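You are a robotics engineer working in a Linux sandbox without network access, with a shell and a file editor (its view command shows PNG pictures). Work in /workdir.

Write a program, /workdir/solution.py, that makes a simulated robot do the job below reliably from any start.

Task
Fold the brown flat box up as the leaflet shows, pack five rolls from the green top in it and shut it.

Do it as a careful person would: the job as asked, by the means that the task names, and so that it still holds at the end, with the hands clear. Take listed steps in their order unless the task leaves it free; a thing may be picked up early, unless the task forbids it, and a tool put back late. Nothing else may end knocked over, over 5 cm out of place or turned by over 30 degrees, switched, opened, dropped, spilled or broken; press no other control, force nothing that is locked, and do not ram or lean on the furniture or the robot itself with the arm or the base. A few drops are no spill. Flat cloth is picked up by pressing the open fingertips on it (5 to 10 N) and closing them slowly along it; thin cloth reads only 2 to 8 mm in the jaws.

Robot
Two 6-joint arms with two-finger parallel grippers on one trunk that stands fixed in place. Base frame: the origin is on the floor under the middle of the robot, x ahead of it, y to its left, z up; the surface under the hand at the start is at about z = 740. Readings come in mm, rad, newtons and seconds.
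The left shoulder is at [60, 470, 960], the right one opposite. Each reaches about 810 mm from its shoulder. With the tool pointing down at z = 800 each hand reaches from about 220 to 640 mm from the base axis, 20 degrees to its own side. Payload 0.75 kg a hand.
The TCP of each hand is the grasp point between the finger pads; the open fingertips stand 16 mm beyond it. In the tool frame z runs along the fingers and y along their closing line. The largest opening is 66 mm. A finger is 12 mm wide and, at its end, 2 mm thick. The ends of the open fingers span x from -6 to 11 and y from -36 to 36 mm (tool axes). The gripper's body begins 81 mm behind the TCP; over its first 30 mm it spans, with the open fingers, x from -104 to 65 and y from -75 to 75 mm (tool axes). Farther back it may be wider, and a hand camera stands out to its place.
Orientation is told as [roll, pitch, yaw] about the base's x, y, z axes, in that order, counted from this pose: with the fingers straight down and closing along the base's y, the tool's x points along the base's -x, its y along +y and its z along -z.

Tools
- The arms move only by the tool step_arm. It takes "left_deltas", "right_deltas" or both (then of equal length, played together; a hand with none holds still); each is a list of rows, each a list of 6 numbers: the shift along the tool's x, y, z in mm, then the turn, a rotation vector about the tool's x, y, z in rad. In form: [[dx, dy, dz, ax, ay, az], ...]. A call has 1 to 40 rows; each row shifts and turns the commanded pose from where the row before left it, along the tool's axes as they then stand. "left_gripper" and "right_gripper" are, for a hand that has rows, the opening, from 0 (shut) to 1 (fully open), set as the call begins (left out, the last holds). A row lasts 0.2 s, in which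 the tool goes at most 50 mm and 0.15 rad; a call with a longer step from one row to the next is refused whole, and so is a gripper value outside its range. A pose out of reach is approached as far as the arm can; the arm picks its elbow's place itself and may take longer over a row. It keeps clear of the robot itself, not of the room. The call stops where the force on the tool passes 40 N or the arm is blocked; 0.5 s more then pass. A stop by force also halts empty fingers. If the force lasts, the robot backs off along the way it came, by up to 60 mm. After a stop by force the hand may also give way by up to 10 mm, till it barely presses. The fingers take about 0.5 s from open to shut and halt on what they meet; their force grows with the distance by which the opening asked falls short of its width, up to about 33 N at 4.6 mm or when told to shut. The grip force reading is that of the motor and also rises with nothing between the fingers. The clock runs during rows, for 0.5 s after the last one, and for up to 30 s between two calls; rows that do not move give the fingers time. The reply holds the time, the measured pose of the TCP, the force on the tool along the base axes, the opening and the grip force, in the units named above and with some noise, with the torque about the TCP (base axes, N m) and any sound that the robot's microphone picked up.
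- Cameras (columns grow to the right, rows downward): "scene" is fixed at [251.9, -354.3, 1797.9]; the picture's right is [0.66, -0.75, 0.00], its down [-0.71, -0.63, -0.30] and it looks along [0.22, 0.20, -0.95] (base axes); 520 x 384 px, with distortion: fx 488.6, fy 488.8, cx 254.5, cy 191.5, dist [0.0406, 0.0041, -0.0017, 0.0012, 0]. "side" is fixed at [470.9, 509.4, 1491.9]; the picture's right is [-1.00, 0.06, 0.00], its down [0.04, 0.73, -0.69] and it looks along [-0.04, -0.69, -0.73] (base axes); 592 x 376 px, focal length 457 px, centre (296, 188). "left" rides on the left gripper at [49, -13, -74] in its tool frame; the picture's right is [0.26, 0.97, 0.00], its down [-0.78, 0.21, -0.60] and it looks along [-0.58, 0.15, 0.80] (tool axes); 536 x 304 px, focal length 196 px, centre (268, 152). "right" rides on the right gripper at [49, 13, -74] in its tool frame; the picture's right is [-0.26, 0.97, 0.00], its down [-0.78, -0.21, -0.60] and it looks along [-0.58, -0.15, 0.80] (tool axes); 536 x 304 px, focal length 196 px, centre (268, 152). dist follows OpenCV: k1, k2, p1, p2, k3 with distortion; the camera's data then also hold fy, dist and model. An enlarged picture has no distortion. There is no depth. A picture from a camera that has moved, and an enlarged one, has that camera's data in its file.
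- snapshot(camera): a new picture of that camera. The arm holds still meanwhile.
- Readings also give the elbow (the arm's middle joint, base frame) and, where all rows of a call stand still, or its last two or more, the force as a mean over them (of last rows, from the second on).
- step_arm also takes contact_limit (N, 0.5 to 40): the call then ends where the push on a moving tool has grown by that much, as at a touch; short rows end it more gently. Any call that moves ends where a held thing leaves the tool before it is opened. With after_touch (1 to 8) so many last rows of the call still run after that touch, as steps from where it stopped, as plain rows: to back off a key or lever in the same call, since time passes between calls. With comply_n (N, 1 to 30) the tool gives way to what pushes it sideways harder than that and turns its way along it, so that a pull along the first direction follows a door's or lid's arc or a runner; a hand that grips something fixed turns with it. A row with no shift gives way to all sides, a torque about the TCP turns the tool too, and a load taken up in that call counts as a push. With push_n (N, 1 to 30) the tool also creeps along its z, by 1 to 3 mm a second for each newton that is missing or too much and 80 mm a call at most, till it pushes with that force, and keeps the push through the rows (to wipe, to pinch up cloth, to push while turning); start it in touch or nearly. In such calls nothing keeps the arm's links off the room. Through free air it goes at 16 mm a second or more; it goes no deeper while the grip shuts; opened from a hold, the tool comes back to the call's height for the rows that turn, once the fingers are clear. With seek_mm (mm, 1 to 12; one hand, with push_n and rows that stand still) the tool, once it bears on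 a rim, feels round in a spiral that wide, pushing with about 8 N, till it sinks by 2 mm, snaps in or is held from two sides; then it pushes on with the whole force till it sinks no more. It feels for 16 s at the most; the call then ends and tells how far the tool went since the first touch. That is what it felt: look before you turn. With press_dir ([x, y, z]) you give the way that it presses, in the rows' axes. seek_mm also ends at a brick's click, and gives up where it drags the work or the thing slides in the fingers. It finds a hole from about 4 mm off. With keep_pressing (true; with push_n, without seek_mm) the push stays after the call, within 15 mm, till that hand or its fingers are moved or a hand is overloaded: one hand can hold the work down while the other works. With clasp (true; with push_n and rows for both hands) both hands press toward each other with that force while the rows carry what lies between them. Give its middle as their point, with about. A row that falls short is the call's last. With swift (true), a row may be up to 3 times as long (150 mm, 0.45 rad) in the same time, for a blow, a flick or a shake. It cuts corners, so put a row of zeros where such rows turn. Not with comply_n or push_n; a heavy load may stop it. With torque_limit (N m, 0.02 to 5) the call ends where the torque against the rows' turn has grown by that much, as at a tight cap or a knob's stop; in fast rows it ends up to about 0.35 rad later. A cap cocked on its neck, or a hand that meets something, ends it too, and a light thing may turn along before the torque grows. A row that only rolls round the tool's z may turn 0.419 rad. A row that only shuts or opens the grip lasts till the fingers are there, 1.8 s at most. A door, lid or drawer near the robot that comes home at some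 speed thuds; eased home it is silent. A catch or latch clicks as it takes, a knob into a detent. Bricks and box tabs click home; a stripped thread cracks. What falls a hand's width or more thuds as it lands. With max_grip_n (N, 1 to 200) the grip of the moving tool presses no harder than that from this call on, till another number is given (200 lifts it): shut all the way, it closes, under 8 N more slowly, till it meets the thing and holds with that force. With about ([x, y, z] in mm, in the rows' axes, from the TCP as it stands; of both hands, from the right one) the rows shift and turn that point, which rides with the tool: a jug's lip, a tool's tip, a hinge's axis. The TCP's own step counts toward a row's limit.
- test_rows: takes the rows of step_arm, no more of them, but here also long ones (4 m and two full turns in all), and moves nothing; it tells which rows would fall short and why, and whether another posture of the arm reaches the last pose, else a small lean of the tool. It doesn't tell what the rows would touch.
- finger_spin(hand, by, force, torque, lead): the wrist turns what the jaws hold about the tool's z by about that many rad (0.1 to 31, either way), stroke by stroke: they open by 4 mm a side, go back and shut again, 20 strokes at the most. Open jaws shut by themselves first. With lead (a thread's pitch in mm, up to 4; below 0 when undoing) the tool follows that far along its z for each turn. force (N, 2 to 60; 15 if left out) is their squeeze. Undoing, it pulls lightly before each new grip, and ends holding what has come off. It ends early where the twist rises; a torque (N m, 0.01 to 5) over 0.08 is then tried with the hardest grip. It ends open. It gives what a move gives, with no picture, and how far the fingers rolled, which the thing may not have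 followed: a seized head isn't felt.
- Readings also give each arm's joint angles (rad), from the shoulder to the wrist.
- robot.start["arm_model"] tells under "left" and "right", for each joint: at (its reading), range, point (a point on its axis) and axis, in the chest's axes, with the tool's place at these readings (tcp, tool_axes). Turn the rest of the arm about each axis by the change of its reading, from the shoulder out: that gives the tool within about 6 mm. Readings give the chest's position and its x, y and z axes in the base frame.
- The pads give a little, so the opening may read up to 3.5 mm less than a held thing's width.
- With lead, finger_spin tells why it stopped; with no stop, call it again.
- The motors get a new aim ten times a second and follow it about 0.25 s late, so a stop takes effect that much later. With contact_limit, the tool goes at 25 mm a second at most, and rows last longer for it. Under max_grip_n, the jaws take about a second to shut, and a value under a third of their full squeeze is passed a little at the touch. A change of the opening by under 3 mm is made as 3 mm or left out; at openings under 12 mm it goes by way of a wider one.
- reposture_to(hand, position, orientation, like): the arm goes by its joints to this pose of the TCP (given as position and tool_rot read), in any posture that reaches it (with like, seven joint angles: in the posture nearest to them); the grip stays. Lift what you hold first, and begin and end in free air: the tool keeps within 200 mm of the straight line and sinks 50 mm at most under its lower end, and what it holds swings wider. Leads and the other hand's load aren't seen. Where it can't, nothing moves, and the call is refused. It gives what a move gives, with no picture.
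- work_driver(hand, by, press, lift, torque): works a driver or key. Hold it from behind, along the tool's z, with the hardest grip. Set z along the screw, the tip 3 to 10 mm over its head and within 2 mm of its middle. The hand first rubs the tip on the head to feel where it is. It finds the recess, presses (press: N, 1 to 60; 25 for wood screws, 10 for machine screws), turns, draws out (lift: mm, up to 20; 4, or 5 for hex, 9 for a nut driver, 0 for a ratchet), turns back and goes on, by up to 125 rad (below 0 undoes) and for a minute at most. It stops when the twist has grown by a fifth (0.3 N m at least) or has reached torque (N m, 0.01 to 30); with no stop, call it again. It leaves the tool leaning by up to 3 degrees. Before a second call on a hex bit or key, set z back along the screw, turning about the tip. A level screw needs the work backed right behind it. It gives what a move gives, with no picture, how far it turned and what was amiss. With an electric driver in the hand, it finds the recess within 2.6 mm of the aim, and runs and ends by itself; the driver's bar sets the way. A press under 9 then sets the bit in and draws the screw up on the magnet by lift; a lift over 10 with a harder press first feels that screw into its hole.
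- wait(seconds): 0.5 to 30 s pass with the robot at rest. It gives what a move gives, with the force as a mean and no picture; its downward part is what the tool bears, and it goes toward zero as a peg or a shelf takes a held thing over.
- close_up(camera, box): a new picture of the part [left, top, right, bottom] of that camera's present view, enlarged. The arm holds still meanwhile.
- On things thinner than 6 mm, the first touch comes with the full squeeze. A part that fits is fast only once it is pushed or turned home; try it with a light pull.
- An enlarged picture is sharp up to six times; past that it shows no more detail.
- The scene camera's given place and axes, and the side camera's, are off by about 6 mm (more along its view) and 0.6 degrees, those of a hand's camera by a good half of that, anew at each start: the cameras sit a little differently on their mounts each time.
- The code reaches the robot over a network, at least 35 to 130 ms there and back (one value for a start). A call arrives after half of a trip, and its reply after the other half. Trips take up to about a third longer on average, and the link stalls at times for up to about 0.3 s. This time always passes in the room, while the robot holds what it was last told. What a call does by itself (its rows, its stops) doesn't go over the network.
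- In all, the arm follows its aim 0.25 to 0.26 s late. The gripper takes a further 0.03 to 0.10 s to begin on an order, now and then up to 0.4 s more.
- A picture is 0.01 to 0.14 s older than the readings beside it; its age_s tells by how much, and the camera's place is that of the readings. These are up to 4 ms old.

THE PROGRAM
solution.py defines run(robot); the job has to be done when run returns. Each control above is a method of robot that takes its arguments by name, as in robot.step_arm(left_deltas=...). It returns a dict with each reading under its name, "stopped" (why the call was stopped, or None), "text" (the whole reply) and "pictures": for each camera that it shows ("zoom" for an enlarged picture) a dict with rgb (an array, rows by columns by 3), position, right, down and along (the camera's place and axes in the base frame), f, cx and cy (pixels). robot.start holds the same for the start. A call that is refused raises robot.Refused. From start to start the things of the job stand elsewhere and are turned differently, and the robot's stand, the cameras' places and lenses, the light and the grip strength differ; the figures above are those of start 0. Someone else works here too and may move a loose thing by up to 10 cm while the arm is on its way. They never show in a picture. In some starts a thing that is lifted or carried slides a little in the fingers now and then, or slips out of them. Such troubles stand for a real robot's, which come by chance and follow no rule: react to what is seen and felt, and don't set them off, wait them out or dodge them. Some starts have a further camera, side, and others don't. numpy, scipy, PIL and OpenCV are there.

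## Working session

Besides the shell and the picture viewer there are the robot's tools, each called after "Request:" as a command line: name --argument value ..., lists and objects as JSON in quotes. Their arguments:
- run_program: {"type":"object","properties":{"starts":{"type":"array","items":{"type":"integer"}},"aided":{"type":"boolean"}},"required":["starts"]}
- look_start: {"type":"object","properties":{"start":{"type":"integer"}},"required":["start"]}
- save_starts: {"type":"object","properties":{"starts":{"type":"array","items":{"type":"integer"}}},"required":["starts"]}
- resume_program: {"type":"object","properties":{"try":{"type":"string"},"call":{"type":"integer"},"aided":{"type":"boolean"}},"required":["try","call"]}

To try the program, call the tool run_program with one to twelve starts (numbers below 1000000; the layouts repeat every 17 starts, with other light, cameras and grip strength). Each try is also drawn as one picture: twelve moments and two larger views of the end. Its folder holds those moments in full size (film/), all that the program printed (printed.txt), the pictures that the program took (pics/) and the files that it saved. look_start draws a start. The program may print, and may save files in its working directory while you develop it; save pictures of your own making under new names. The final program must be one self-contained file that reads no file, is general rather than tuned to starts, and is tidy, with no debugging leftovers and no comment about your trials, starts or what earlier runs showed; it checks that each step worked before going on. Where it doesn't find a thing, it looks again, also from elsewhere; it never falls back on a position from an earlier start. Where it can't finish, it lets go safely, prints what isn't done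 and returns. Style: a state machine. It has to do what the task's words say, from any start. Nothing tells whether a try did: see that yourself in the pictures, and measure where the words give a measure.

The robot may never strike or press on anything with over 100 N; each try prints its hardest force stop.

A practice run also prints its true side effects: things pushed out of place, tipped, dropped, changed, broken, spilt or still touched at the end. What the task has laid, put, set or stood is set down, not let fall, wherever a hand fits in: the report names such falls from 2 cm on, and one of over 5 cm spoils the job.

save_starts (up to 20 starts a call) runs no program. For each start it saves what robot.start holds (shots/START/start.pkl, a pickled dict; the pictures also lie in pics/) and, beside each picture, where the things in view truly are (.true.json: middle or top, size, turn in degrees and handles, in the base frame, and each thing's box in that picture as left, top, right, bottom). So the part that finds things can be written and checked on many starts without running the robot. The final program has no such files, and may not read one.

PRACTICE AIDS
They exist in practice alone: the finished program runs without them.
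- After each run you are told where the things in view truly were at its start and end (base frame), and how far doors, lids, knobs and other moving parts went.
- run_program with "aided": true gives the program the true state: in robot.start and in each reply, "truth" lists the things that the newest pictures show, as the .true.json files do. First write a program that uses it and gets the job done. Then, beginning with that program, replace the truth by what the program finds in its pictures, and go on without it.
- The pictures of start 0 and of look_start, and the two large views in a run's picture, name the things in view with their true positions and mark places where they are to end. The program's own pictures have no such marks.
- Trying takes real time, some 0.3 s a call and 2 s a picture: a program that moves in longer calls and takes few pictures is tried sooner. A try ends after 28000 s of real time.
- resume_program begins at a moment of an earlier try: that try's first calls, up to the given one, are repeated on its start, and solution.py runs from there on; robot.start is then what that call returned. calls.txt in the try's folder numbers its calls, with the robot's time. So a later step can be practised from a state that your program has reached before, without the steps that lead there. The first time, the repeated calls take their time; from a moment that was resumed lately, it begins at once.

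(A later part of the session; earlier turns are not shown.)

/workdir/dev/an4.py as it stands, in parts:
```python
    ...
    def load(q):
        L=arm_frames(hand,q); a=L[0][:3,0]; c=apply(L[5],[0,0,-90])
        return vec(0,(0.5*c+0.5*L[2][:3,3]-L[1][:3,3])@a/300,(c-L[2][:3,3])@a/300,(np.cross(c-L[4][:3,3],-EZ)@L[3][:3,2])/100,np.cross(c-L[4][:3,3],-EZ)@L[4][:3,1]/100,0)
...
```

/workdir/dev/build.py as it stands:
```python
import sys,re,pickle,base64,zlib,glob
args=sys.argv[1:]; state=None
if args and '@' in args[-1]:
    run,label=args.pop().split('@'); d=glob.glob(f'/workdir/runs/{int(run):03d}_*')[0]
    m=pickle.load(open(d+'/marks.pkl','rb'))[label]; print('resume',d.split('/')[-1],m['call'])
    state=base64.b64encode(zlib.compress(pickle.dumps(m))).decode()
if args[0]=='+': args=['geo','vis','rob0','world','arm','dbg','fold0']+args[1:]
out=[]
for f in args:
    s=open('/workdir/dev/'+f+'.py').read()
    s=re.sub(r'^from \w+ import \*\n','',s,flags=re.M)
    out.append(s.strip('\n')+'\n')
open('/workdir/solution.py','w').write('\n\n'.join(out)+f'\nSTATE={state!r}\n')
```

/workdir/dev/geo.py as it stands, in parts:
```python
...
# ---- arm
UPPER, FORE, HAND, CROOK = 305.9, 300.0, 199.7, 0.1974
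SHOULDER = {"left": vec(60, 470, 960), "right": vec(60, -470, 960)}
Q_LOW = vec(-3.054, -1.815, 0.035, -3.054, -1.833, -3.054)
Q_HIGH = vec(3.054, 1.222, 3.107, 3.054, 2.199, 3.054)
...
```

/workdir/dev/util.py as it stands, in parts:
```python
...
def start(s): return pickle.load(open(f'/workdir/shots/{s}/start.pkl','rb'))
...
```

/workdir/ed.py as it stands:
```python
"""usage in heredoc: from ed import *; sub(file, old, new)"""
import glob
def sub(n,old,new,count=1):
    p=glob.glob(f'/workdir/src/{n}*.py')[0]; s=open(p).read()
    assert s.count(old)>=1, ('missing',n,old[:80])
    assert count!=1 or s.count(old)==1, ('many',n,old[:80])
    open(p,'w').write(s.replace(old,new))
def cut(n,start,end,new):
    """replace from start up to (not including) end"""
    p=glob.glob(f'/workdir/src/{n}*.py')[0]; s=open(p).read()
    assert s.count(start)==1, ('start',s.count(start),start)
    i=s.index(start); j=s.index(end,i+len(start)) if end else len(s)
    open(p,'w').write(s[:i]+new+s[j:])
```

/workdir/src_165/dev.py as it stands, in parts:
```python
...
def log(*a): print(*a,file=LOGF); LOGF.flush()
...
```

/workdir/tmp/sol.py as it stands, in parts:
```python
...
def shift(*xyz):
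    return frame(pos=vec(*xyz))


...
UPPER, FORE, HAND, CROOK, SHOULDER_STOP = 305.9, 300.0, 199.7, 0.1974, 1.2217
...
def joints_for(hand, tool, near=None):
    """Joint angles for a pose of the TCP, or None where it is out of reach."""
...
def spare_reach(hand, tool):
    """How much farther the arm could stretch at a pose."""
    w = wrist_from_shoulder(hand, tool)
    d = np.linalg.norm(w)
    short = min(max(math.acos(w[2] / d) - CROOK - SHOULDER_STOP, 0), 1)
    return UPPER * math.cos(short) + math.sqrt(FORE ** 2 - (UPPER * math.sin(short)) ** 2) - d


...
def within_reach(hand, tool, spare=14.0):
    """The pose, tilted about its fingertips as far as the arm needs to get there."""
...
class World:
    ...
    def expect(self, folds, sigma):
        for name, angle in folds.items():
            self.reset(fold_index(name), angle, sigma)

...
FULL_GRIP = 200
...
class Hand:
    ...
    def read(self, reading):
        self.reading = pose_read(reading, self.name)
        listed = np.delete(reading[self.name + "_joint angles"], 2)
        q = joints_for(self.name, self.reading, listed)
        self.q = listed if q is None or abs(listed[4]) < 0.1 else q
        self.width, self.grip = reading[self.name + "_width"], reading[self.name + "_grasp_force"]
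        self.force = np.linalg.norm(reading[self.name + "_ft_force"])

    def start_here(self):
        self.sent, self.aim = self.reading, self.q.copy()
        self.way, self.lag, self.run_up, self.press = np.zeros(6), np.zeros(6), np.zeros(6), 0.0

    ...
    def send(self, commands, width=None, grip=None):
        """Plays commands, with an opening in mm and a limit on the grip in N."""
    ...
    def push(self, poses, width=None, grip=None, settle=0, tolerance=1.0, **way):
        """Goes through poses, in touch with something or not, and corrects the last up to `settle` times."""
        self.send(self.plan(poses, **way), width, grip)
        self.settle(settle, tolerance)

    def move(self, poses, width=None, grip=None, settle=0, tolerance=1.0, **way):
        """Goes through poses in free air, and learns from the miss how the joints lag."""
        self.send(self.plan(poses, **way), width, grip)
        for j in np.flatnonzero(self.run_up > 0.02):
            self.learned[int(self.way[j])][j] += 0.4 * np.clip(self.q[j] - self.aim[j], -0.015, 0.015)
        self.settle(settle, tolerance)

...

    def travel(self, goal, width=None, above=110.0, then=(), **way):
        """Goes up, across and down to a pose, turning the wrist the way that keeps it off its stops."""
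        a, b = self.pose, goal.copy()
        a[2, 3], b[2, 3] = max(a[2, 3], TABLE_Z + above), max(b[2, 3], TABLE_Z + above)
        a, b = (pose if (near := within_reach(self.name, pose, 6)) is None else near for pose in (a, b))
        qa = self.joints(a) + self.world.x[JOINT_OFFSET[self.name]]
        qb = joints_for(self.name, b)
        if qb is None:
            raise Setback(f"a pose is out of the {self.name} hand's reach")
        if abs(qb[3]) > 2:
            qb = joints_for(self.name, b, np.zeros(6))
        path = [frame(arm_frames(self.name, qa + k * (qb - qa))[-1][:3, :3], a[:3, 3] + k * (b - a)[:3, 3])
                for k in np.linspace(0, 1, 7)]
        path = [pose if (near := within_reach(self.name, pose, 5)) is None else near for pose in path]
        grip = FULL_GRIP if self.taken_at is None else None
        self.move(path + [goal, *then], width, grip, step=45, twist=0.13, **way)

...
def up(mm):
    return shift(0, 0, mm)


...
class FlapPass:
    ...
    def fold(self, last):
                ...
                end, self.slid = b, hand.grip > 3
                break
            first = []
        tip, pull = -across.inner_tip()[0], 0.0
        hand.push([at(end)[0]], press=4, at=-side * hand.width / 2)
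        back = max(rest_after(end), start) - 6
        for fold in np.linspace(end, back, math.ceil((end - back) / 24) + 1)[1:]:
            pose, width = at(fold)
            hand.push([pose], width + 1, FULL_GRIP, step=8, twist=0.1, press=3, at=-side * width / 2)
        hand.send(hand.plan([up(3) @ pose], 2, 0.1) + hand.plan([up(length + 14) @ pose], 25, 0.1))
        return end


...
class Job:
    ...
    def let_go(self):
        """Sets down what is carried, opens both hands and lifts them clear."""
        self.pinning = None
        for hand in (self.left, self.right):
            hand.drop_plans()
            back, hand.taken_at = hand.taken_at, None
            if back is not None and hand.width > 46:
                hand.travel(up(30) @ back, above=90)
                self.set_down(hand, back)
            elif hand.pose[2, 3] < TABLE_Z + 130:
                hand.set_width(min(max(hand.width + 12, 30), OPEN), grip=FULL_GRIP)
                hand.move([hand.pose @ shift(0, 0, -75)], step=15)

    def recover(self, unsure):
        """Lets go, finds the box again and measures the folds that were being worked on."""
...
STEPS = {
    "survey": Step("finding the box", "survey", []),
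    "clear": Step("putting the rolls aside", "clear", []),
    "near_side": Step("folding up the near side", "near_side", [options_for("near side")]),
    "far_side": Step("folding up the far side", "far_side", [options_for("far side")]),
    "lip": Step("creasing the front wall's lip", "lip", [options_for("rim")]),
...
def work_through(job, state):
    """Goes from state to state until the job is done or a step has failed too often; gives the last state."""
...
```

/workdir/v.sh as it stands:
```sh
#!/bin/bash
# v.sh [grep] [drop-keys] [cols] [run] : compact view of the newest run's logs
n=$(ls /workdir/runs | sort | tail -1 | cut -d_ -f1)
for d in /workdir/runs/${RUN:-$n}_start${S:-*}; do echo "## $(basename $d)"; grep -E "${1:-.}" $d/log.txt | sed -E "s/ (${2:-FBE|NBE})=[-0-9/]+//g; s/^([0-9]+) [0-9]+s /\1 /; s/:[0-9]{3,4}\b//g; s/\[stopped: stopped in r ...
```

```bash
cd /workdir; sed -n 345,660p src/6_job.py
```

```text
            hand.push([pose(lip_point(wall, edge, 33), roll, width) for wall, edge, roll in stages], width,
                      step=4, settle=1, tolerance=2)

        hand.travel(pose(vec(140, 0, 45), -42, 4), 4, above=150)
        self.unpin()
        self.hold_side("near side", press=7)
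        if lip < 60:
            hand.move([pose(vec(122, 0, 22), -42, 4)], step=15, settle=1)
            hand.push([pose(vec(90, 0, 24), -42, 4), pose(lip_point(30, lip, 33), -42, 4)], step=6)
            fold_to(((45, lip, -44), (65, max(lip, 25), -42), (85, max(lip, 30), -36)), 4)
            fold_to(((92, max(lip, 40), -32), (92, 60, -30)), 50)
            fold_to(((92, 82, -28),), 50)
        else:
            hand.move([across.outer(vec(140, 0, 40), -42), across.outer(vec(70, 0, 24), -42)], OPEN, step=15, settle=1)
            hand.push([across.outer(vec(1, 0, 28), -42)], step=4, settle=1)
            hand.push([across.outer(vec(1, 0, 36), -28, 46)], 46, step=4)
        self.let_side_go("near side")
        self.hold_side("far side")
        self.let_side_go("far side")
        self.world.expect({**LOCKED, **front_folds(90, 82)}, 3)
        self.observe(self.right, LIP_OPTIONS)

    def push_lip_down(self):
        """Leads the inner wall down to the front wall; where its edge jams, the jaws are rolled to lift it."""
        hand = self.left
        across, press = Across(hand, "front", LOCKING_HOLD), 3.0

        def lead(fold, roll, r):
            point = lip_point(90, fold, r) + 3 * xz(roll) * np.clip((150 - fold) / 40, 0, 1)
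            top = vec(HALF, 0, WALL) - point
            width = max(top[0] / cos(roll), top @ xz(roll - PAD_SLOPE))
            pose = across.inner(point, roll, width, np.interp(roll, (-20, 0), (-10, -22)))
            hand.push([pose], width if fold < 180 else 0, FULL_GRIP, step=4, twist=0.06, press=press,
                      at=-across.side * width / 2 * (fold < 150))
            return np.clip(press + 0.35 * (hand.pose[2, 3] - pose[2, 3]), -2, 9)

        def squeeze():
            width = max(hand.width + 6, 16)
            hand.push([across.inner(vec(-3.5 - width / 2, 0, ABOVE_SLOTS), 0, width, -22)], width, twist=0.06,
                      settle=1, tolerance=4)
            hand.set_width(0, rows=3)

        for stage in ((92, -25, 36), (112, -20, 37), (130, -14, 38), (145, -8, 39), (160, -3, 40), (180, 0, 40)):
            press = lead(*stage)
        squeeze()
        for _ in range(2):
            if hand.width > 13:
                for stage in ((154, 6, 50), (160, 14, 52), (180, 14, 52)):
                    press = lead(*stage)
                squeeze()
        if hand.width > 13:
            raise Setback("the inner wall does not come to the front wall")

    def press_tabs_home(self):
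        """Presses on the ridge of the two front walls while the left hand works them, until the tabs click."""
        hand = self.right

        def pose(y, z):
            return self.world.box() @ pointing(vec(88, y + 0.6, z + 0.5), 90, 26, 202)

        def on_ridge():
            return hand.pose[2, 3] > pose(80, 51)[2, 3]

        self.world.expect(LOCKED, 0.5)
        self.world.expect({"rim": 70, "inner": 110}, 4)
        for y in (79, 82, 76):
            self.look_from(hand, pose(66, 100), slack=8)
            hand.move([pose(y, 63)], 0, step=6, settle=3, tolerance=1.5)
            hand.send(hand.plan([pose(y, 57)], 1.5, 0.1) + hand.plan([pose(y, 56)], 0.3, 0.1, 6))
            for z, press in ((55, 15), (54.7, 19), (54.4, 22)):
                if on_ridge() and self.clicks < 2:
                    with contextlib.suppress(Setback):
                        hand.push([pose(y, z)], step=0.15, press=press)
                if on_ridge() and self.clicks < 2:
                    self.work_walls()
            hand.drop_plans()
            hand.move([hand.pose @ shift(0, 0, -back) for back in (2, 4, 60)], step=15)
            if self.clicks >= 2:
                break
        hand.move([pose(20, 115)])

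    def work_walls(self):
        """Rolls the jaws that hold the two front walls, which drags the inner one down, and takes a new grip."""
        hand, held = self.left, self.left.goal
        for roll in (6, 12):
            hand.push([about(held[:3, 3], turn_deg(self.world.box()[:3, 0], roll)) @ held], twist=0.03, press=4)
            if self.clicks >= 2:
                return
        hand.push([hand.goal] * 2, 20)
        hand.push([held], twist=0.08)
        hand.set_width(0, rows=3)

    def press_rim_level(self):
        """The tabs click before they are fully in their slots; a steady press on the rim sends them home."""
        hand = self.right

        def pose(z):
            return self.world.box() @ pointing(vec(0, 76.5, z), 90, 8, 180)

        self.park(self.left)
        self.look_from(hand, pose(110))
        hand.move([pose(70)], 30, step=12, settle=2)
        with contextlib.suppress(Setback):
            hand.send(hand.plan([pose(57)], 3, 0.1) + hand.plan([pose(55.5)], 0.3, 0.1, 10))
            for _ in range(4):
                hand.push([pose(55.5)] * 10, press=np.clip(hand.press + 0.5 * (31 - hand.force), 4, 22))
        hand.send(hand.plan([pose(60)], 2, 0.1) + hand.plan([pose(110)], 25, 0.1))
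        self.observe(hand)

    @property
    def clicks(self):
        return self.left.clicks + self.right.clicks

    # ---- lid

    def swing_lid_up(self, across, low):
        """Goes under the open lid and carries it over the upright back wall."""
        hand = self.right
        hand.move([paddle(across, low, 0, width=20)], step=16)
        rise = [stage for stage in ((25, 4), (33, 7), (42, 9), (52, 11), (62, 12), (72, 12), (82, 12), (90, 13))
                if stage[0] > low + 5]
        hand.push([paddle(across, *stage, width=np.interp(stage[0], (25, 55), (20, OPEN))) for stage in rise], OPEN,
                  step=14)
        for stages in (((22, 122), (29, 100), (35, 76)), ((40, 58), (46, 53))):
            hand.push([paddle(across, 90, lid, at) for lid, at in stages], step=8, settle=1)

    def push_back_wall_up(self, across, back, lid):
        """Sets the back wall upright by pushing on a lid that is folded already, just above its crease."""
        hand = self.right
        path = [paddle(across, *folds, 24, 20) for folds in np.linspace((back - 8, lid - 2), (90, lid + 8), 6)]
        hand.move([shift(*across.frame[:3, 0] * 50) @ path[0], path[0]], step=25, settle=1)
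        hand.push(path, step=5)
        hand.push([paddle(across, 90, lid + 6, at) for at in (36, 52)], OPEN, step=4)

    def lower_lid(self, across, rise, tries=4):
        """Presses the lid down, as hard as its wings need, until it is open by this angle; gives the angle reached."""
        hand, goal, press = self.right, paddle(across, 90, 90 - rise, 48), self.right.press
        fingertip = TIP - across.side * OPEN / 2 * EY

        def miss():
            return (apply(hand.pose, fingertip) - apply(goal, fingertip)) @ across.frame[:3, :3] @ xz(90 - rise)

        for _ in range(tries):
            if miss() < 1.5:
                break
            hand.push([goal], step=3, press=press, at=-across.side * OPEN / 2)
            if press >= 18:
                break
            press = min(press + 0.6 * miss(), 18)
        return rise + math.degrees(miss() / 48)

    def tuck_in(self, front, behind, felt):
        """Holds the tuck flap bent in near its end while the lid comes down, until it is behind the front wall."""
        hand, tuck = self.left, self.world.fold("tuck")
        hand.move([poke(front, 120, 50), poke(front, 135, 105)], step=15)
        self.world.expect({"back": 89, "lid": 90 - felt, "near wing": 90, "far wing": 90}, 3)
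        self.observe(hand, AJAR_OPTIONS, slack=2)
        rise = 180 - self.world.fold("back") - self.world.fold("lid")
        error, (y, z) = felt - rise, tuck_face(rise, tuck, 10)
        hand.move([poke(front, 120, z), poke(front, y, z)], step=15, settle=1)
        hand.push([poke(front, *tuck_face(rise, fold)) for fold in np.linspace(tuck, 110, 5)], step=6, settle=1)
        for _ in range(10):
            rise = self.lower_lid(behind, rise + error - 3, 2) - error
            hand.push([poke(front, *tuck_face(max(rise, 13), 110))], step=4, settle=int(rise < 20), tolerance=2)
            if rise < 13:
                hand.move([poke(front, 100, 68), poke(front, 130, 100)], step=15)
                return
        raise Setback("the tuck flap catches on the rim")

    # ---- rolls

    def plan_carry(self, hand, roll, spots, others):
        """The least tilted poses to take a roll and to put it on the first of the spots within reach, or None."""
        for tilt in range(0, 53, 4):
            take = roll_hold(hand.name, roll, tilt, others, self.world.box())
            for spot in () if take is None else spots:
                put = roll_hold(hand.name, spot, tilt, others, self.world.box())
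                if put is not None:
                    return take, put, spot
        return None

    def carry(self, hand, roll, spots, others):
        """Takes a roll, carries it no higher than it must and sets it down on one of the spots; gives that spot."""
        aimed = None
        for _ in range(5):
            plan = self.plan_carry(hand, roll, spots, others)
            if plan is None:
                raise Setback("a roll cannot be carried to its place")
            take, put, spot = plan
            if aimed is not None and np.linalg.norm(roll - aimed) < 20:
                break
            hand.travel(up(42) @ take @ shift(12, 0, -18), OPEN, above=100)
            seen = find_rolls(hand.look(), roll - 110, roll + 110, floor_at(self.world.box(), roll), 1.0)
            others = [nearest(seen, other, 25) for other in others]
            seen = [found for found in seen if all(np.linalg.norm(found - other) > 25 for other in others)]
            if not seen:
                raise Setback("a roll is not where it was")
            aimed, roll = roll, nearest(seen, roll)
        else:
            raise Setback("a roll does not stay where it is")
        hand.move([up(50) @ take, up(22) @ take], settle=2, tolerance=2.5)
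        hand.push([take], step=15)
        if hand.pose[2, 3] > take[2, 3] + 9:
            raise Setback("something is in the fingers' way")
        hand.settle(1, 2.5)
        hand.set_width(0)
        if not 48 < hand.width < 57:
            raise Setback("the roll is not in the jaws")
        high = up(hand.pose[2, 3] - take[2, 3])
        hand.taken_at, put = high @ take, high @ put
        if self.world.fold("front") > 45 and not self.in_box(roll):
            self.pass_side_wall(hand)
        if self.in_box(spot) and not self.in_box(roll):
            self.lift_over_wall(hand, put, spot)
        else:
            hand.travel(up(OVER_ROLLS) @ put, above=OVER_ROLLS + 23, settle=1, tolerance=2)
        self.set_down(hand, put)
        return spot

    def pass_side_wall(self, hand):
        """Takes a roll that stands beside the box along its wall to the front, clear of the corner."""
        box = self.world.box()
        x, y, _ = apply(inverse(box), hand.goal[:3, 3])
        if y < BEFORE_BOX - 5 and abs(x) > 100:
            way = box[:3, :3] @ vec(math.copysign(8, x), BEFORE_BOX - y, OVER_ROLLS)
            hand.travel(frame(pos=way) @ hand.goal, above=OVER_ROLLS + 23)

    def lift_over_wall(self, hand, put, spot):
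        """Brings a roll low up to the box, sees that the box is still there and lifts the roll over the front wall."""
        box = self.world.box()
        local = apply(inverse(box), vec(*spot, 0))

        def pose(y, z):
            return frame(pos=box[:3, :3] @ vec(-0.4 * local[0], y - local[1], z)) @ put

        hand.travel(pose(BEFORE_BOX, OVER_ROLLS), above=OVER_ROLLS + 23)
        view = self.box_view()
        if outline_clash(view, self.world.box_in(view), panel_frames(self.world.folds())) > 0.5:
            raise Setback("the box has been moved")
        over = [pose(140, OVER_WALLS - 8), pose(130, OVER_WALLS), pose(12, OVER_WALLS), pose(12, OVER_ROLLS)]
        hand.move(over + [up(OVER_ROLLS) @ put], step=40, settle=1, tolerance=2)

    @staticmethod
    def set_down(hand, pose):
        hand.move([up(1) @ pose], step=15, settle=1)
        if hand.pose[2, 3] > pose[2, 3] + 11:
            raise Setback("something is in the roll's way")
        hand.taken_at, held = None, hand.width > 46
        hand.set_width(60, rows=1)
        hand.move([up(70) @ pose])
        if not held:
            raise Setback("the roll has slipped from the jaws")

    def shift_roll(self, hand, index, allowed, cost):
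        """Carries a roll low over the top to the best of the allowed spots that is free."""
        others = self.rolls[:index] + self.rolls[index + 1:]
        spots = [spot for area in self.green for spot in sorted(filter(allowed, area), key=cost)
                 if all(np.linalg.norm(spot - other) > 63 for other in others)]
        self.rolls[index] = self.carry(hand, self.rolls[index], spots, others)

    @staticmethod
    def is_aside(point, margin=0):
        return (point - margin > (270, 165)).all() and np.linalg.norm(point - SHOULDER["left"][:2]) + margin < 650

    def put_aside(self, index):
        """Brings a roll on the top to the left, off the place where the box is folded and near the left hand."""
        left, right = (np.linalg.norm(self.rolls[index] - SHOULDER[name][:2]) for name in ("left", "right"))
        hand = self.right if left > max(right, 680) else self.left
        self.park(hand.other)
        if min(left, right) > 700:
            self.shift_roll(hand, index, lambda spot: np.linalg.norm(spot - SHOULDER[hand.name][:2]) < 665,
                            lambda spot: np.linalg.norm(spot - self.rolls[index]))
        if hand is self.right:
            self.shift_roll(hand, index, lambda spot: spot[0] > 330, lambda spot: np.linalg.norm(spot - (380, -10)))
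            self.park(hand)
        self.shift_roll(self.left, index, lambda spot: self.is_aside(spot, 12),
                        lambda spot: 5 * abs(spot[1] - 210) + spot[0])

    # ---- states

    def survey(self):
        self.locate(np.radians(np.arange(-180, 180, 4)))
        self.calibrate(self.right, vec(0, -70, 0), (((-60, -50, 115), 80, 0, 0), ((-20, 70, 95), 110, 20, -90),
                                                    ((-100, 40, 95), -140, 18, -130)))
        self.park(self.right)
        self.calibrate(self.left, vec(0, 150, 0), (((-20, 90, 115), -80, 20, 0), ((-90, 70, 95), -60, 15, -45),
                                                   ((20, 70, 90), -70, 35, 50)))
        return "clear"

    def clear(self):
        for _ in range(3):
            self.list_rolls()
            if len(self.rolls) < ROLLS:
                raise Setback(f"only {len(self.rolls)} rolls are to be seen")
            if all(self.is_aside(roll) for roll in self.rolls):
                return "near_side"
            for index in sorted(range(len(self.rolls)), key=lambda i: -self.rolls[i][1]):
                if not self.is_aside(self.rolls[index]):
                    self.put_aside(index)
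        raise Setback("the rolls do not stay aside")

    def near_side(self):
        self.park(self.left)
        if self.world.fold("near side") < 30:
            self.drag_blank()
        self.fold_flap("near side", 78, 148)
        return "far_side"

    def far_side(self):
        self.bring(SIDES_PLACE)
        self.fold_flap("far side", 78, 148)
        return "lip"

    def lip(self):
        self.bring(SIDES_PLACE, 35, 12)
        self.fold_flap("rim", 20, 64)
```

```bash
cd /workdir; sed -n 200,274p src/1_geometry.py; cat build.py; cat src/x2.py
```

```text
    s = 1.0 if hand == "right" else -1.0
    t1 = frame(turn(EZ * s * q[0]), SHOULDER[hand])
    t2 = t1 @ frame(turn(EY * q[1]))
    t3 = t2 @ shift(UPPER * math.sin(CROOK), 0, UPPER * math.cos(CROOK)) @ frame(turn(EY * q[2]))
    t4 = t3 @ shift(0, 0, FORE) @ frame(turn(EZ * s * q[3]))
    t5 = t4 @ frame(turn(EY * q[4]))
    t6 = t5 @ frame(turn(EZ * s * q[5])) @ shift(0, 0, HAND)
    return t1, t2, t3, t4, t5, t6


def wrist_from_shoulder(hand, tool):
    return tool[:3, 3] - HAND * tool[:3, 2] - SHOULDER[hand]


def joints_for(hand, tool, near=None):
    """Joint angles for a pose of the TCP, or None where it is out of reach."""
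    s = 1.0 if hand == "right" else -1.0
    w = wrist_from_shoulder(hand, tool)
    d = np.linalg.norm(w)
    if not 60 < d < UPPER + FORE - 0.5:
        return None
    azimuth = math.atan2(w[1], w[0])
    lean = math.atan2(math.hypot(w[0], w[1]), w[2]) - math.acos((UPPER ** 2 + d * d - FORE ** 2) / (2 * UPPER * d))
    bend = math.pi - math.acos((UPPER ** 2 + FORE ** 2 - d * d) / (2 * UPPER * FORE))
    r = (turn(EZ * azimuth) @ turn(EY * (lean + bend))).T @ tool[:3, :3]
    pitch = math.acos(np.clip(r[2, 2], -1, 1))
    options = []
    for k in (1, -1):
        roll = math.atan2(k * r[1, 2], k * r[0, 2])
        spin = math.atan2(k * r[2, 1], -k * r[2, 0])
        options.append(vec(s * azimuth, lean - CROOK, bend + CROOK, s * roll, k * pitch, s * spin))
    if near is None:
        return options[0]
    return min(options, key=lambda q: np.abs(q - near)[3:].sum())


def jacobian(hand, q):
    """Shift and turn of the TCP for each radian of each joint."""
    s = 1.0 if hand == "right" else -1.0
    links = arm_frames(hand, q)
    columns = []
    for link, axis in zip(links, (s * EZ, EY, EY, s * EZ, EY, s * EZ)):
        a = link[:3, :3] @ axis
        columns.append(np.concatenate([np.cross(a, links[-1][:3, 3] - link[:3, 3]), a]))
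    return np.array(columns).T


def pointing(tip, toward=0.0, tilt=0.0, spin=0.0):
    """The tool with the middle of its fingertips at a point, tilted toward a bearing and spun round its own axis."""
    rot = turn_deg(EZ, toward) @ turn_deg(-EY, tilt) @ turn_deg(EZ, spin) @ DOWN
    return frame(rot, np.asarray(tip, float) - rot @ TIP)


def spare_reach(hand, tool):
    """How much farther the arm could stretch at a pose."""
    w = wrist_from_shoulder(hand, tool)
    d = np.linalg.norm(w)
    short = min(max(math.acos(w[2] / d) - CROOK - SHOULDER_STOP, 0), 1)
    return UPPER * math.cos(short) + math.sqrt(FORE ** 2 - (UPPER * math.sin(short)) ** 2) - d


def is_handy(hand, tool, spare):
    """Whether the arm reaches a pose with so much to spare and with its wrist bent."""
    return spare_reach(hand, tool) > spare and joints_for(hand, tool)[4] > 0.15


def within_reach(hand, tool, spare=14.0):
    """The pose, tilted about its fingertips as far as the arm needs to get there."""
    tip = apply(tool, TIP)
    axis = np.cross(tip - SHOULDER[hand], EZ)
    for tilt in range(46):
        tilted = about(tip, turn_deg(axis, tilt)) @ tool
        if spare_reach(hand, tilted) > spare:
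            return tilted
    return None
#!/usr/bin/env python3
"""build.py final | dev [RUN@label] [K=V ...]"""
import sys,glob,pickle,base64,zlib,os
args=sys.argv[1:]
parts=[open(f).read().strip('\n') for f in sorted(glob.glob('/workdir/src/[0-9]_*.py'))]
src='\n\n\n'.join(parts)+'\n'
open('/workdir/tmp/sol.py','w').write(src)
if not args: sys.exit()
if args[0]=='dev':
    state=None; opts={}; ms=[]
    for a in args[1:]:
        if '=' in a: k,v=a.split('=',1); opts[k]=v
        elif '@' in a:
            run,label=a.split('@'); run,_,st=run.partition('/'); d=glob.glob(f'/workdir/runs/{int(run):03d}_'+(f'start{st}' if st else '*'))[0]
            marks=pickle.load(open(d+'/marks.pkl','rb'))
            key=[k for k in marks if k==label] or [k for k in marks if k.startswith(label)]
            m=marks[key[0]]; print('resume',d.split('/')[-1],key[0],m['call'])
            ms.append(m); state=base64.b64encode(zlib.compress(pickle.dumps(ms))).decode()
    src+=f'\n\nSTATE={state!r}\nOPTS={opts!r}\n'+open('/workdir/src/dev.py').read()
    if 'extra' in opts: src+='\n\n'+open('/workdir/src/'+opts['extra']+'.py').read()
open('/workdir/solution.py','w').write(src)
def experiment(job):
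    job.press_rim_level()
    job.bring(on_table(418,-130),8,3)
    for i in range(3):
        job.robot.wait(seconds=30)
    job.bring(on_table(398,-80),8,3)
```

```bash
cd /workdir; python3 - <<'E'
from ed import *
sub(4,'''    def travel(self, goal,''','''    def draw_back(self):
        """Takes the hand back along its fingers, tilted as the arm's reach needs; failing that, upward."""
        pose = within_reach(self.name, self.pose @ shift(0, 0, -75))
        if pose is None:
            self.send([up(75) @ self.sent])
        else:
            self.move([pose], step=15)

    def travel(self, goal,''')
sub(6,'''                hand.move([hand.pose @ shift(0, 0, -75)], step=15)

    def recover''','''                hand.draw_back()

    def recover''')
E
./build.py dev 165/425@near_side truth=0 setbacks=8 stop=lip
```

```text
resume 165_start425 near_side.87 87
```

Request:
resume_program --try "165_start425" --call 87 --aided true

```text
start 425: the program ran to its end; ended at 369 s after 178 calls; force stops 0; side effects: none; picture: runs/166_start425/film.png
truly, at the start (base frame, mm): brown flat box middle [449.0, -232.0, 741.0], turned -158.0 degrees; roll middle [477.0, 123.0, 750.0], turned 84.0 degrees; brown flat box inside top [449.0, -234.0, 743.0], turned -158.0 degrees; roll middle [327.0, 9.0, 750.0], turned -101.0 degrees; roll middle [566.0, 120.0, 750.0], turned 94.0 degrees; roll middle [440.0, 27.0, 750.0], turned 35.0 degrees; roll middle [355.0, 140.0, 750.0], turned -27.0 degrees; brown flat box right side middle [325.0, -282.0, 741.0], turned to 0.0 degrees (shut 90.0, open 0.0); brown flat box front wall middle [409.0, -132.0, 741.0], turned to -0.0 degrees (shut 90.0, open 0.0); brown flat box inner wall middle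 [387.0, -77.0, 741.0], turned to -0.0 degrees (shut 90.0, open 0.0); brown flat box back wall middle [489.0, -333.0, 741.0], turned to -0.0 degrees (shut 90.0, open 0.0); brown flat box right front ear middle [285.0, -182.0, 741.0], turned to -0.0 degrees (shut 90.0, open 0.0); brown flat box wall top middle [397.0, -104.0, 741.0], turned to -0.0 degrees (shut 90.0, open 0.0); brown flat box right back ear middle [365.0, -382.0, 741.0], turned to 0.0 degrees (shut 90.0, open 0.0); brown flat box left side middle [572.0, -183.0, 741.0], turned to 0.0 degrees (shut 90.0, open 0.0); brown flat box left front ear middle [532.0, -83.0, 741.0], turned to -0.0 degrees (shut 90.0, open 0.0)
truly, at the end (base frame, mm): brown flat box middle [391.0, -252.0, 741.0], turned -179.0 degrees; roll middle [294.0, 208.0, 750.0], turned -27.0 degrees; brown flat box inside top [391.0, -254.0, 743.0], turned -179.0 degrees; roll middle [355.0, 211.0, 750.0], turned 82.0 degrees; roll middle [422.0, 209.0, 750.0], turned 92.0 degrees; roll middle [484.0, 211.0, 750.0], turned 53.0 degrees; roll middle [550.0, 211.0, 750.0], turned -69.0 degrees; brown flat box left back ear middle [507.0, -358.0, 767.0], turned to -0.6 degrees (shut 90.0, open 0.0); brown flat box back wall middle [393.0, -360.0, 741.0], turned to 0.0 degrees (shut 90.0, open 0.0); brown flat box left side middle [505.0, -250.0, 767.0], turned to 73.8 degrees (shut 90.0, open 0.0); brown flat box lid middle [395.0, -463.0, 741.0], turned to -0.0 degrees (shut 90.0, open 0.0); brown flat box left lid wing middle [517.0, -465.0, 742.0], turned to 0.2 degrees (shut 90.0, open 0.0); brown flat box right back ear middle [279.0, -362.0, 767.0], turned to -1.2 degrees (shut 90.0, open 0.0); brown flat box right side middle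 [278.0, -254.0, 767.0], turned to 75.1 degrees (shut 90.0, open 0.0); brown flat box left front ear middle [504.0, -143.0, 767.0], turned to -0.9 degrees (shut 90.0, open 0.0); brown flat box right lid wing middle [273.0, -469.0, 742.0], turned to 0.3 degrees (shut 90.0, open 0.0)
truly, parts that move: brown flat box right side turns from 90 (shut) to 0 (open) degrees: 0 at the start, 0 to 136.9 on the way, 75.1 at the end; brown flat box front wall turns from 90 (shut) to 0 (open) degrees: -0 at the start, -0 to 0.7 on the way, 0.4 at the end; brown flat box inner wall turns from 90 (shut) to 0 (open) degrees: -0 at the start, -0 to -0 on the way, -0 at the end; brown flat box back wall turns from 90 (shut) to 0 (open) degrees: -0 at the start, -0.3 to 0.6 on the way, 0 at the end; brown flat box right front ear turns from 90 (shut) to 0 (open) degrees: -0 at the start, -6.2 to -0 on the way, -1.2 at the end; brown flat box wall top turns from 90 (shut) to 0 (open) degrees: -0 at the start, -0.2 to -0 on the way, -0.2 at the end; brown flat box right back ear turns from 90 (shut) to 0 (open) degrees: 0 at the start, -6.4 to 0.1 on the way, -1.2 at the end; brown flat box left side turns from 90 (shut) to 0 (open) degrees: 0 at the start, 0 to 139.4 on the way, 73.8 at the end
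```

```bash
cd /workdir; cat > src/x6.py <<'E'
def experiment(job):
    for h in (job.left, job.right): h.read(job.robot.start); h.start_here()
    job.world.expect({"near side": 60}, 10); job.creased.add('near side')
    for i in range(4):
        try:
            job.recover(STEPS['near_side'].unsure); break
        except Setback as e: log('!!! recover failed', e)
    print(work_through(job,'near_side'))
E
./build.py dev 165/425@near_side truth=0 setbacks=8 stop=lip extra=x6; sed -n 176,184p runs/165_start425/calls.txt | cut -c1-200
```

```text
resume 165_start425 near_side.87 87
176 246.4 s step_arm
177 247.2 s step_arm
178 248.0 s step_arm
179 248.8 s reposture_to
180 250.0 s step_arm
181 251.8 s step_arm
182 252.5 s reposture_to
183 254.5 s step_arm
184 256.1 s step_arm
```

Request:
resume_program --try "165_start425" --call 179 --aided true

```text
start 425: the program ran to its end; ended at 431 s after 138 calls; force stops 2, the hardest at 40 N; side effects: none; picture: runs/167_start425/film.png
truly, at the start (base frame, mm): brown flat box middle [449.0, -232.0, 741.0], turned -158.0 degrees; roll middle [477.0, 123.0, 750.0], turned 84.0 degrees; brown flat box inside top [449.0, -234.0, 743.0], turned -158.0 degrees; roll middle [327.0, 9.0, 750.0], turned -101.0 degrees; roll middle [566.0, 120.0, 750.0], turned 94.0 degrees; roll middle [440.0, 27.0, 750.0], turned 35.0 degrees; roll middle [355.0, 140.0, 750.0], turned -27.0 degrees; brown flat box right side middle [325.0, -282.0, 741.0], turned to 0.0 degrees (shut 90.0, open 0.0); brown flat box front wall middle [409.0, -132.0, 741.0], turned to -0.0 degrees (shut 90.0, open 0.0); brown flat box inner wall middle [387.0, -77.0, 741.0], turned to -0.0 degrees (shut 90.0, open 0.0);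 brown flat box back wall middle [489.0, -333.0, 741.0], turned to -0.0 degrees (shut 90.0, open 0.0); brown flat box right front ear middle [285.0, -182.0, 741.0], turned to -0.0 degrees (shut 90.0, open 0.0); brown flat box wall top middle [397.0, -104.0, 741.0], turned to -0.0 degrees (shut 90.0, open 0.0); brown flat box right back ear middle [365.0, -382.0, 741.0], turned to 0.0 degrees (shut 90.0, open 0.0); brown flat box left side middle [572.0, -183.0, 741.0], turned to 0.0 degrees (shut 90.0, open 0.0); brown flat box left front ear middle [532.0, -83.0, 741.0], turned to -0.0 degrees (shut 90.0, open 0.0)
truly, at the end (base frame, mm): brown flat box middle [395.0, -251.0, 741.0], turned -178.0 degrees; roll middle [294.0, 208.0, 750.0], turned -27.0 degrees; brown flat box inside top [395.0, -253.0, 743.0], turned -178.0 degrees; roll middle [355.0, 211.0, 750.0], turned 82.0 degrees; roll middle [422.0, 209.0, 750.0], turned 92.0 degrees; roll middle [484.0, 211.0, 750.0], turned 53.0 degrees; roll middle [550.0, 211.0, 750.0], turned -69.0 degrees; brown flat box left back ear middle [512.0, -355.0, 767.0], turned to -1.3 degrees (shut 90.0, open 0.0); brown flat box back wall middle [398.0, -359.0, 741.0], turned to 0.0 degrees (shut 90.0, open 0.0); brown flat box left side middle [508.0, -248.0, 767.0], turned to 75.1 degrees (shut 90.0, open 0.0); brown flat box lid middle [401.0, -462.0, 741.0], turned to -0.0 degrees (shut 90.0, open 0.0); brown flat box left lid wing middle [524.0, -462.0, 742.0], turned to 0.1 degrees (shut 90.0, open 0.0); brown flat box right back ear middle [285.0, -362.0, 767.0], turned to -4.1 degrees (shut 90.0, open 0.0); brown flat box right side middle [283.0, -255.0, 768.0], turned to 79.1 degrees (shut 90.0, open 0.0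); brown flat box left front ear middle [505.0, -140.0, 767.0], turned to 0.4 degrees (shut 90.0, open 0.0); brown flat box right lid wing middle [279.0, -469.0, 742.0], turned to 0.2 degrees (shut 90.0, open 0.0)
truly, parts that move: brown flat box right side turns from 90 (shut) to 0 (open) degrees: 0 at the start, 0 to 143.9 on the way, 79.1 at the end; brown flat box front wall turns from 90 (shut) to 0 (open) degrees: -0 at the start, -0 to 0.5 on the way, 0.2 at the end; brown flat box inner wall turns from 90 (shut) to 0 (open) degrees: -0 at the start, -0 to -0 on the way, 0 at the end; brown flat box back wall turns from 90 (shut) to 0 (open) degrees: -0 at the start, -0.5 to 1.7 on the way, 0 at the end; brown flat box right front ear turns from 90 (shut) to 0 (open) degrees: -0 at the start, -20.1 to -0 on the way, -4.1 at the end; brown flat box wall top turns from 90 (shut) to 0 (open) degrees: -0 at the start, -0.1 to -0 on the way, -0.1 at the end; brown flat box right back ear turns from 90 (shut) to 0 (open) degrees: 0 at the start, -20.1 to 0 on the way, -4.1 at the end; brown flat box left side turns from 90 (shut) to 0 (open) degrees: 0 at the start, 0 to 139.8 on the way, 75.1 at the end
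```

```bash
cd /workdir; head -16 runs/167_start425/log.txt | cut -c1-220
```

```text
start keys ['stopped', 'text', 't', 'left_position', 'left_tool_rot']
88 250s let_go:2112 R2 tip -64,0,14 miss -2,0,4 w32 g0 F-8,-1,7 | NBE=-6 NFE=-6 NS=123 box 470 -227 19 
89 252s draw_back:957 R6 tip -8,0,67 miss -0,2,2 w33 g0 F-22,-2,2 | NBE=-6 NFE=-6 NS=77 box 506 -215 15 
90 253s park:1301 R24 tip -8,-1,181 miss 264,286,-63 w66 g0 F10,2,-6 | NBE=-6 NFE=-6 NS=77 box 506 -215 15 [right hand out of reach, approached as far as the arm can: row 5 (row 5: joint 5 at its end (1 is at the shoulde
!!! recover failed right hand out of reach, approached as far as the arm can
92 255s park:1301 R20 tip -9,-1,178 miss 263,285,-66 w66 g0 F-13,-1,-3 | NBE=-6 NFE=-6 NS=77 box 506 -215 15 [right hand out of reach, approached as far as the arm can: row 1 (row 1: joint 5 at its end (1 is at the shoul
!!! recover failed right hand out of reach, approached as far as the arm can
94 256s park:1301 R20 tip -10,-1,175 miss 262,285,-69 w66 g0 F3,1,1 | NBE=-6 NFE=-6 NS=77 box 506 -215 15 [right hand out of reach, approached as far as the arm can: row 1 (row 1: joint 5 at its end (1 is at the shoulder
!!! recover failed right hand out of reach, approached as far as the arm can
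96 258s park:1301 R20 tip -10,-2,172 miss 261,285,-72 w66 g0 F6,-1,0 | NBE=-6 NFE=-6 NS=77 box 506 -215 15 [right hand out of reach, approached as far as the arm can: row 1 (row 1: joint 5 at its end (1 is at the shoulde
!!! recover failed right hand out of reach, approached as far as the arm can
=== MARK near_side.97 real 5
98 261s measure_flap:1499 R9 tip -157,-51,184 miss -0,-1,-7 w66 g0 F11,2,1 | NBE=-6 NFE=-6 NS=77 box 506 -215 15 
99 SEE right measure_flap:1499 FAIL clash 0.91 0.3s box 443 -233 21.8 err [-62.6 -18.    6.8] NS=60/77 NFE=0/-6 NBE=0/-6
99 SEE right measure_flap:1499 ok clash 0.01 0.4s box 498 -215 14.7 err [-7.6 -0.5 -0.3] NS=74/77 NFE=0/-6 NBE=0/-6
100 264s measure_flap:1499 R8 tip -59,-57,101 miss -7,3,-10 w66 g0 F-12,-2,0 | NBE=-6 NFE=-6 NS=77 box 506 -215 15 
```

```bash
cd /workdir; python3 - <<'E'
import pickle,glob
s=pickle.load(open(sorted(glob.glob('shots/*/start.pkl'))[0],'rb'))
import pprint
for h in ('left','right'):
    m=s['arm_model'][h]
    pprint.pprint(m if not isinstance(m,dict) else {k:(v if k!='joints' else [(j['range']) for j in v]) for k,v in m.items()},width=200)
E
grep -h "out of reach" runs/*/log.txt | grep -o "joint [0-9, ]* at its end" | sort | uniq -c; grep -l "out of reach" runs/1[3-6]*/log.txt; sed -n 185,200p src/1_geometry.py
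```

```text
{'at': [1.04249, 0.17785, 0.00017, 1.28997, 0.00297, 1.68773, 1.04091],
 'axis': [[0.0, 0.0, -1.0], [0.8637, 0.504, 0.0], [0.0, 0.0, 0.0], [0.8637, 0.504, 0.0], [-0.5013, 0.8591, -0.1028], [0.8638, 0.5038, -0.003], [0.0096, -0.0105, 0.9999]],
 'point': [[60.0, 470.0, -48.0], [60.0, 470.0, 0.0], [60.0, 470.0, 0.0], [116.3, 373.5, 284.7], [216.6, 201.7, 305.3], [266.7, 115.8, 315.6], [265.7, 116.9, 210.9]],
 'range': [[-3.05433, 3.05433], [-1.81514, 1.22173], [0.0, 0.0], [0.03491, 3.10669], [-3.05433, 3.05433], [-1.8326, 2.19911], [-3.05433, 3.05433]],
 'slides': [False, False, False, False, False, False, False],
 'tcp': [264.9, 117.9, 115.9],
 'tool_axes': [[-1.0, 0.0011, 0.0088], [0.0012, 0.9999, 0.0105], [-0.0088, 0.0105, -0.9999]]}
{'at': [0.89221, 0.22445, 0.0, 1.46259, 0.00105, 1.46398, 0.88872],
 'axis': [[0.0, 0.0, 1.0], [-0.7784, 0.6277, 0.0], [0.0, 0.0, 0.0], [-0.7784, 0.6277, 0.0], [0.6235, 0.7732, -0.116], [-0.7784, 0.6278, 0.001], [-0.0066, -0.0067, -1.0]],
 'point': [[60.0, -470.0, -48.1], [60.0, -470.0, 0.0], [60.0, -470.0, 0.0], [138.4, -372.8, 279.2], [263.1, -218.2, 256.0], [325.4, -140.9, 244.4], [324.7, -141.6, 139.7]],
 'range': [[-3.05433, 3.05433], [-1.81514, 1.22173], [0.0, 0.0], [0.03491, 3.10669], [-3.05433, 3.05433], [-1.8326, 2.19911], [-3.05433, 3.05433]],
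 'slides': [False, False, False, False, False, False, False],
 'tcp': [324.2, -142.2, 44.7],
 'tool_axes': [[-1.0, -0.0025, 0.0059], [-0.0025, 1.0, -0.0067], [-0.0058, -0.0067, -1.0]]}
      2 joint 2 at its end
      1 joint 2, 5 at its end
      4 joint 5 at its end
runs/165_start425/log.txt
runs/167_start425/log.txt
    _, point, axis, _ = PANELS[name]
    a = vec(*axis, 0)
    return frame(np.column_stack([np.cross(EZ, a), -a, EZ]), vec(*point, CARD / 2) + np.abs(a) * along)


# ------------------------------------------------------------------------------------------------------------- arm

UPPER, FORE, HAND, CROOK, SHOULDER_STOP = 305.9, 300.0, 199.7, 0.1974, 1.2217
SHOULDER = {"left": vec(60, 470, 960), "right": vec(60, -470, 960)}
OPEN = 66.0
TIP = vec(2.6, 0, 16.0)


def arm_frames(hand, q):
    """Frames of the six links; the last is the TCP."""
    s = 1.0 if hand == "right" else -1.0
```

```bash
cd /workdir; python3 - <<'E'
from ed import *
sub(1,'''UPPER, FORE, HAND, CROOK, SHOULDER_STOP = 305.9, 300.0, 199.7, 0.1974, 1.2217
''','''UPPER, FORE, HAND, CROOK = 305.9, 300.0, 199.7, 0.1974
SHOULDER_STOP, WRIST_STOP = 1.2217, 2.1991
''')
sub(1,'''        if spare_reach(hand, tilted) > spare:
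            return tilted''','''        if spare_reach(hand, tilted) > spare and joints_for(hand, tilted)[4] < WRIST_STOP - 0.08:
            return tilted''')
sub(5,'''            hand.push([pose], width + 1, FULL_GRIP, step=8, twist=0.1, press=3, at=-side * width / 2)
''','''            with contextlib.suppress(Setback):
                hand.push([pose], width + 1, FULL_GRIP, step=8, twist=0.1, press=3, at=-side * width / 2)
''')
E
grep -n "within_reach" src/*.py | cut -c1-170
./build.py dev 165/425@near_side truth=0 setbacks=8 stop=far_side extra=x6
```

```text
src/1_geometry.py:267:def within_reach(hand, tool, spare=14.0):
src/4_rig.py:174:        pose = within_reach(self.name, self.pose @ shift(0, 0, -75))
src/4_rig.py:184:        a, b = (pose if (near := within_reach(self.name, pose, 6)) is None else near for pose in (a, b))
src/4_rig.py:193:        path = [pose if (near := within_reach(self.name, pose, 5)) is None else near for pose in path]
src/4_rig.py:227:            upright = within_reach(hand.name, self.inner(vec(0, 0, 20), 0, OPEN, 0))
src/5_moves.py:148:    pose = within_reach(hand.name, box @ about(point, lean) @ pointing(point, -90 * e, 24, 180), 19)
src/6_job.py:92:        pose = within_reach(hand.name, pose)
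src/6_job.py:112:            self.left.travel(within_reach("left", pointing(vec(x, y, TABLE_Z + 220))), OPEN)
resume 165_start425 near_side.87 87
```

Request:
resume_program --try "165_start425" --call 179 --aided true

```text
start 425: the program ran to its end; ended at 266 s after 10 calls; force stops 0; side effects: none; picture: runs/168_start425/film.png
truly, at the start (base frame, mm): brown flat box middle [449.0, -232.0, 741.0], turned -158.0 degrees; roll middle [477.0, 123.0, 750.0], turned 84.0 degrees; brown flat box inside top [449.0, -234.0, 743.0], turned -158.0 degrees; roll middle [327.0, 9.0, 750.0], turned -101.0 degrees; roll middle [566.0, 120.0, 750.0], turned 94.0 degrees; roll middle [440.0, 27.0, 750.0], turned 35.0 degrees; roll middle [355.0, 140.0, 750.0], turned -27.0 degrees; brown flat box right side middle [325.0, -282.0, 741.0], turned to 0.0 degrees (shut 90.0, open 0.0); brown flat box front wall middle [409.0, -132.0, 741.0], turned to -0.0 degrees (shut 90.0, open 0.0); brown flat box inner wall middle [387.0, -77.0, 741.0], turned to -0.0 degrees (shut 90.0, open 0.0); brown flat box back wall middle [489.0, -333.0, 741.0], turned to -0.0 degrees (shut 90.0, open 0.0); brown flat box right front ear middle [285.0, -182.0, 741.0], turned to -0.0 degrees (shut 90.0, open 0.0); brown flat box wall top middle [397.0, -104.0, 741.0], turned to -0.0 degrees (shut 90.0, open 0.0); brown flat box right back ear middle [365.0, -382.0, 741.0], turned to 0.0 degrees (shut 90.0, open 0.0); brown flat box left side middle [572.0, -183.0, 741.0], turned to 0.0 degrees (shut 90.0, open 0.0); brown flat box left front ear middle [532.0, -83.0, 741.0], turned to -0.0 degrees (shut 90.0, open 0.0)
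truly, at the end (base frame, mm): brown flat box middle [504.0, -213.0, 742.0], turned -165.0 degrees; roll middle [294.0, 208.0, 750.0], turned -27.0 degrees; brown flat box inside top [504.0, -215.0, 743.0], turned -165.0 degrees; roll middle [355.0, 211.0, 750.0], turned 82.0 degrees; roll middle [422.0, 209.0, 750.0], turned 92.0 degrees; roll middle [484.0, 211.0, 750.0], turned 53.0 degrees; roll middle [550.0, 211.0, 750.0], turned -69.0 degrees; brown flat box right side middle [396.0, -243.0, 767.0], turned to 76.9 degrees (shut 90.0, open 0.0); brown flat box right back ear middle [421.0, -347.0, 767.0], turned to -6.0 degrees (shut 90.0, open 0.0); brown flat box back wall middle [533.0, -318.0, 742.0], turned to -0.0 degrees (shut 90.0, open 0.0); brown flat box right front ear middle [364.0, -140.0, 767.0], turned to -5.9 degrees (shut 90.0, open 0.0); brown flat box lid middle [560.0, -417.0, 742.0], turned to -0.0 degrees (shut 90.0, open 0.0); brown flat box front wall middle [475.0, -109.0, 742.0], turned to 0.3 degrees (shut 90.0, open 0.0); brown flat box right lid wing middle [443.0, -453.0, 742.0], turned to 0.1 degrees (shut 90.0, open 0.0); brown flat box left side middle [632.0, -178.0, 742.0], turned to 0.2 degrees (shut 90.0, open 0.0); brown flat box wall top middle [467.0, -80.0, 742.0], turned to -0.0 degrees (shut 90.0, open 0.0)
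truly, parts that move: brown flat box right side turns from 90 (shut) to 0 (open) degrees: 0 at the start, 0 to 136.8 on the way, 76.9 at the end; brown flat box front wall turns from 90 (shut) to 0 (open) degrees: -0 at the start, -0 to 0.3 on the way, 0.3 at the end; brown flat box inner wall turns from 90 (shut) to 0 (open) degrees: -0 at the start, -0 to -0 on the way, 0 at the end; brown flat box back wall turns from 90 (shut) to 0 (open) degrees: -0 at the start, -0.5 to 0.1 on the way, -0 at the end; brown flat box right front ear turns from 90 (shut) to 0 (open) degrees: -0 at the start, -6.1 to -0 on the way, -5.9 at the end; brown flat box wall top turns from 90 (shut) to 0 (open) degrees: -0 at the start, -0.1 to -0 on the way, -0 at the end; brown flat box right back ear turns from 90 (shut) to 0 (open) degrees: 0 at the start, -6 to 0 on the way, -6 at the end; brown flat box left side turns from 90 (shut) to 0 (open) degrees: 0 at the start, 0 to 0.2 on the way, 0.2 at the end
```

```bash
cd /workdir; head -16 runs/168_start425/log.txt | cut -c1-220
```

```text
start keys ['stopped', 'text', 't', 'left_position', 'left_tool_rot']
88 250s let_go:2114 R2 tip -64,0,14 miss -2,0,4 w32 g0 F-8,-1,7 | NFE=-6 NS=123 box 470 -227 19 
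89 252s draw_back:958 R6 tip -8,-0,66 miss 0,2,2 w33 g0 F-22,-2,2 | NFE=-6 NS=77 box 504 -213 15 
90 257s park:1303 R24 tip -270,-285,241 miss 2,2,-3 w66 g0 F7,-8,2 | NS=77 box 504 -213 15 
91 SEE scene locate:1333 ok clash 0.00 0.2s box 497 -214 15.4 err [-7.2 -1.   0.4] NBE=0/-6
92 SEE scene recover:2125 ok clash 0.01 0.4s box 498 -214 15.4 err [-6.3 -1.   0.4] NBE=0/-6
=== MARK near_side.92 real 6
93 263s measure_flap:1501 R20 tip -160,-52,193 miss -4,-2,1 w66 g0 F-10,-3,-1 | NBE=-6 NFE=-6 NS=77 box 504 -213 15 
94 SEE right measure_flap:1501 ok clash 0.01 0.4s box 493 -217 15.3 err [-10.7  -3.5   0.3] NS=83/77 NFE=0/-6 NBE=0/-6
95 265s measure_flap:1501 R8 tip -54,-54,112 miss -2,6,1 w66 g0 F-11,-1,1 | NBE=-6 NFE=-6 NS=77 box 504 -213 15 
96 SEE right measure_flap:1501 ok clash 0.07 0.4s box 495 -216 15.3 err [-8.6 -2.9  0.3] NS=79/77 NFE=0/-6 NBE=0/-6
=== MARK far_side.96 real 11
SHOT end NBE=-6 NFE=-6 NS=77 box 504 -213 15 [[294.0, 208.0, 750.0, 0.0], [355.0, 211.0, 750.0, 0.0], [422.0, 209.0, 750.0, 0.0], [484.0, 211.0, 750.0, 0.0], [550.0, 211.0, 750.0, 0.0]]
END real 12 offsets [-0.3  0.1  0.1  0.7  1.7 -0. ] [ 0.7 -0.1  0.3 -1.9  1.1 -0. ]
```

```bash
cd /workdir; rm -rf src_169; cp -r src src_169; ./build.py dev truth=0 setbacks=8; cat sum.sh
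```

```text
#!/bin/bash
# sum.sh : setbacks and end of the newest batch
./v.sh "SETBACK|SHOT|Error|Trace" "FBE|NBE|NFE|FFE" 400 | sed -E 's/stopped in row ([0-9]+) \((left|right) hand\): the force[^;]*; the commanded pose is now the measured one/FORCE \2/; s/!!! SETBACK/!/; s/\[\[.*//' | cut -c1-170
```

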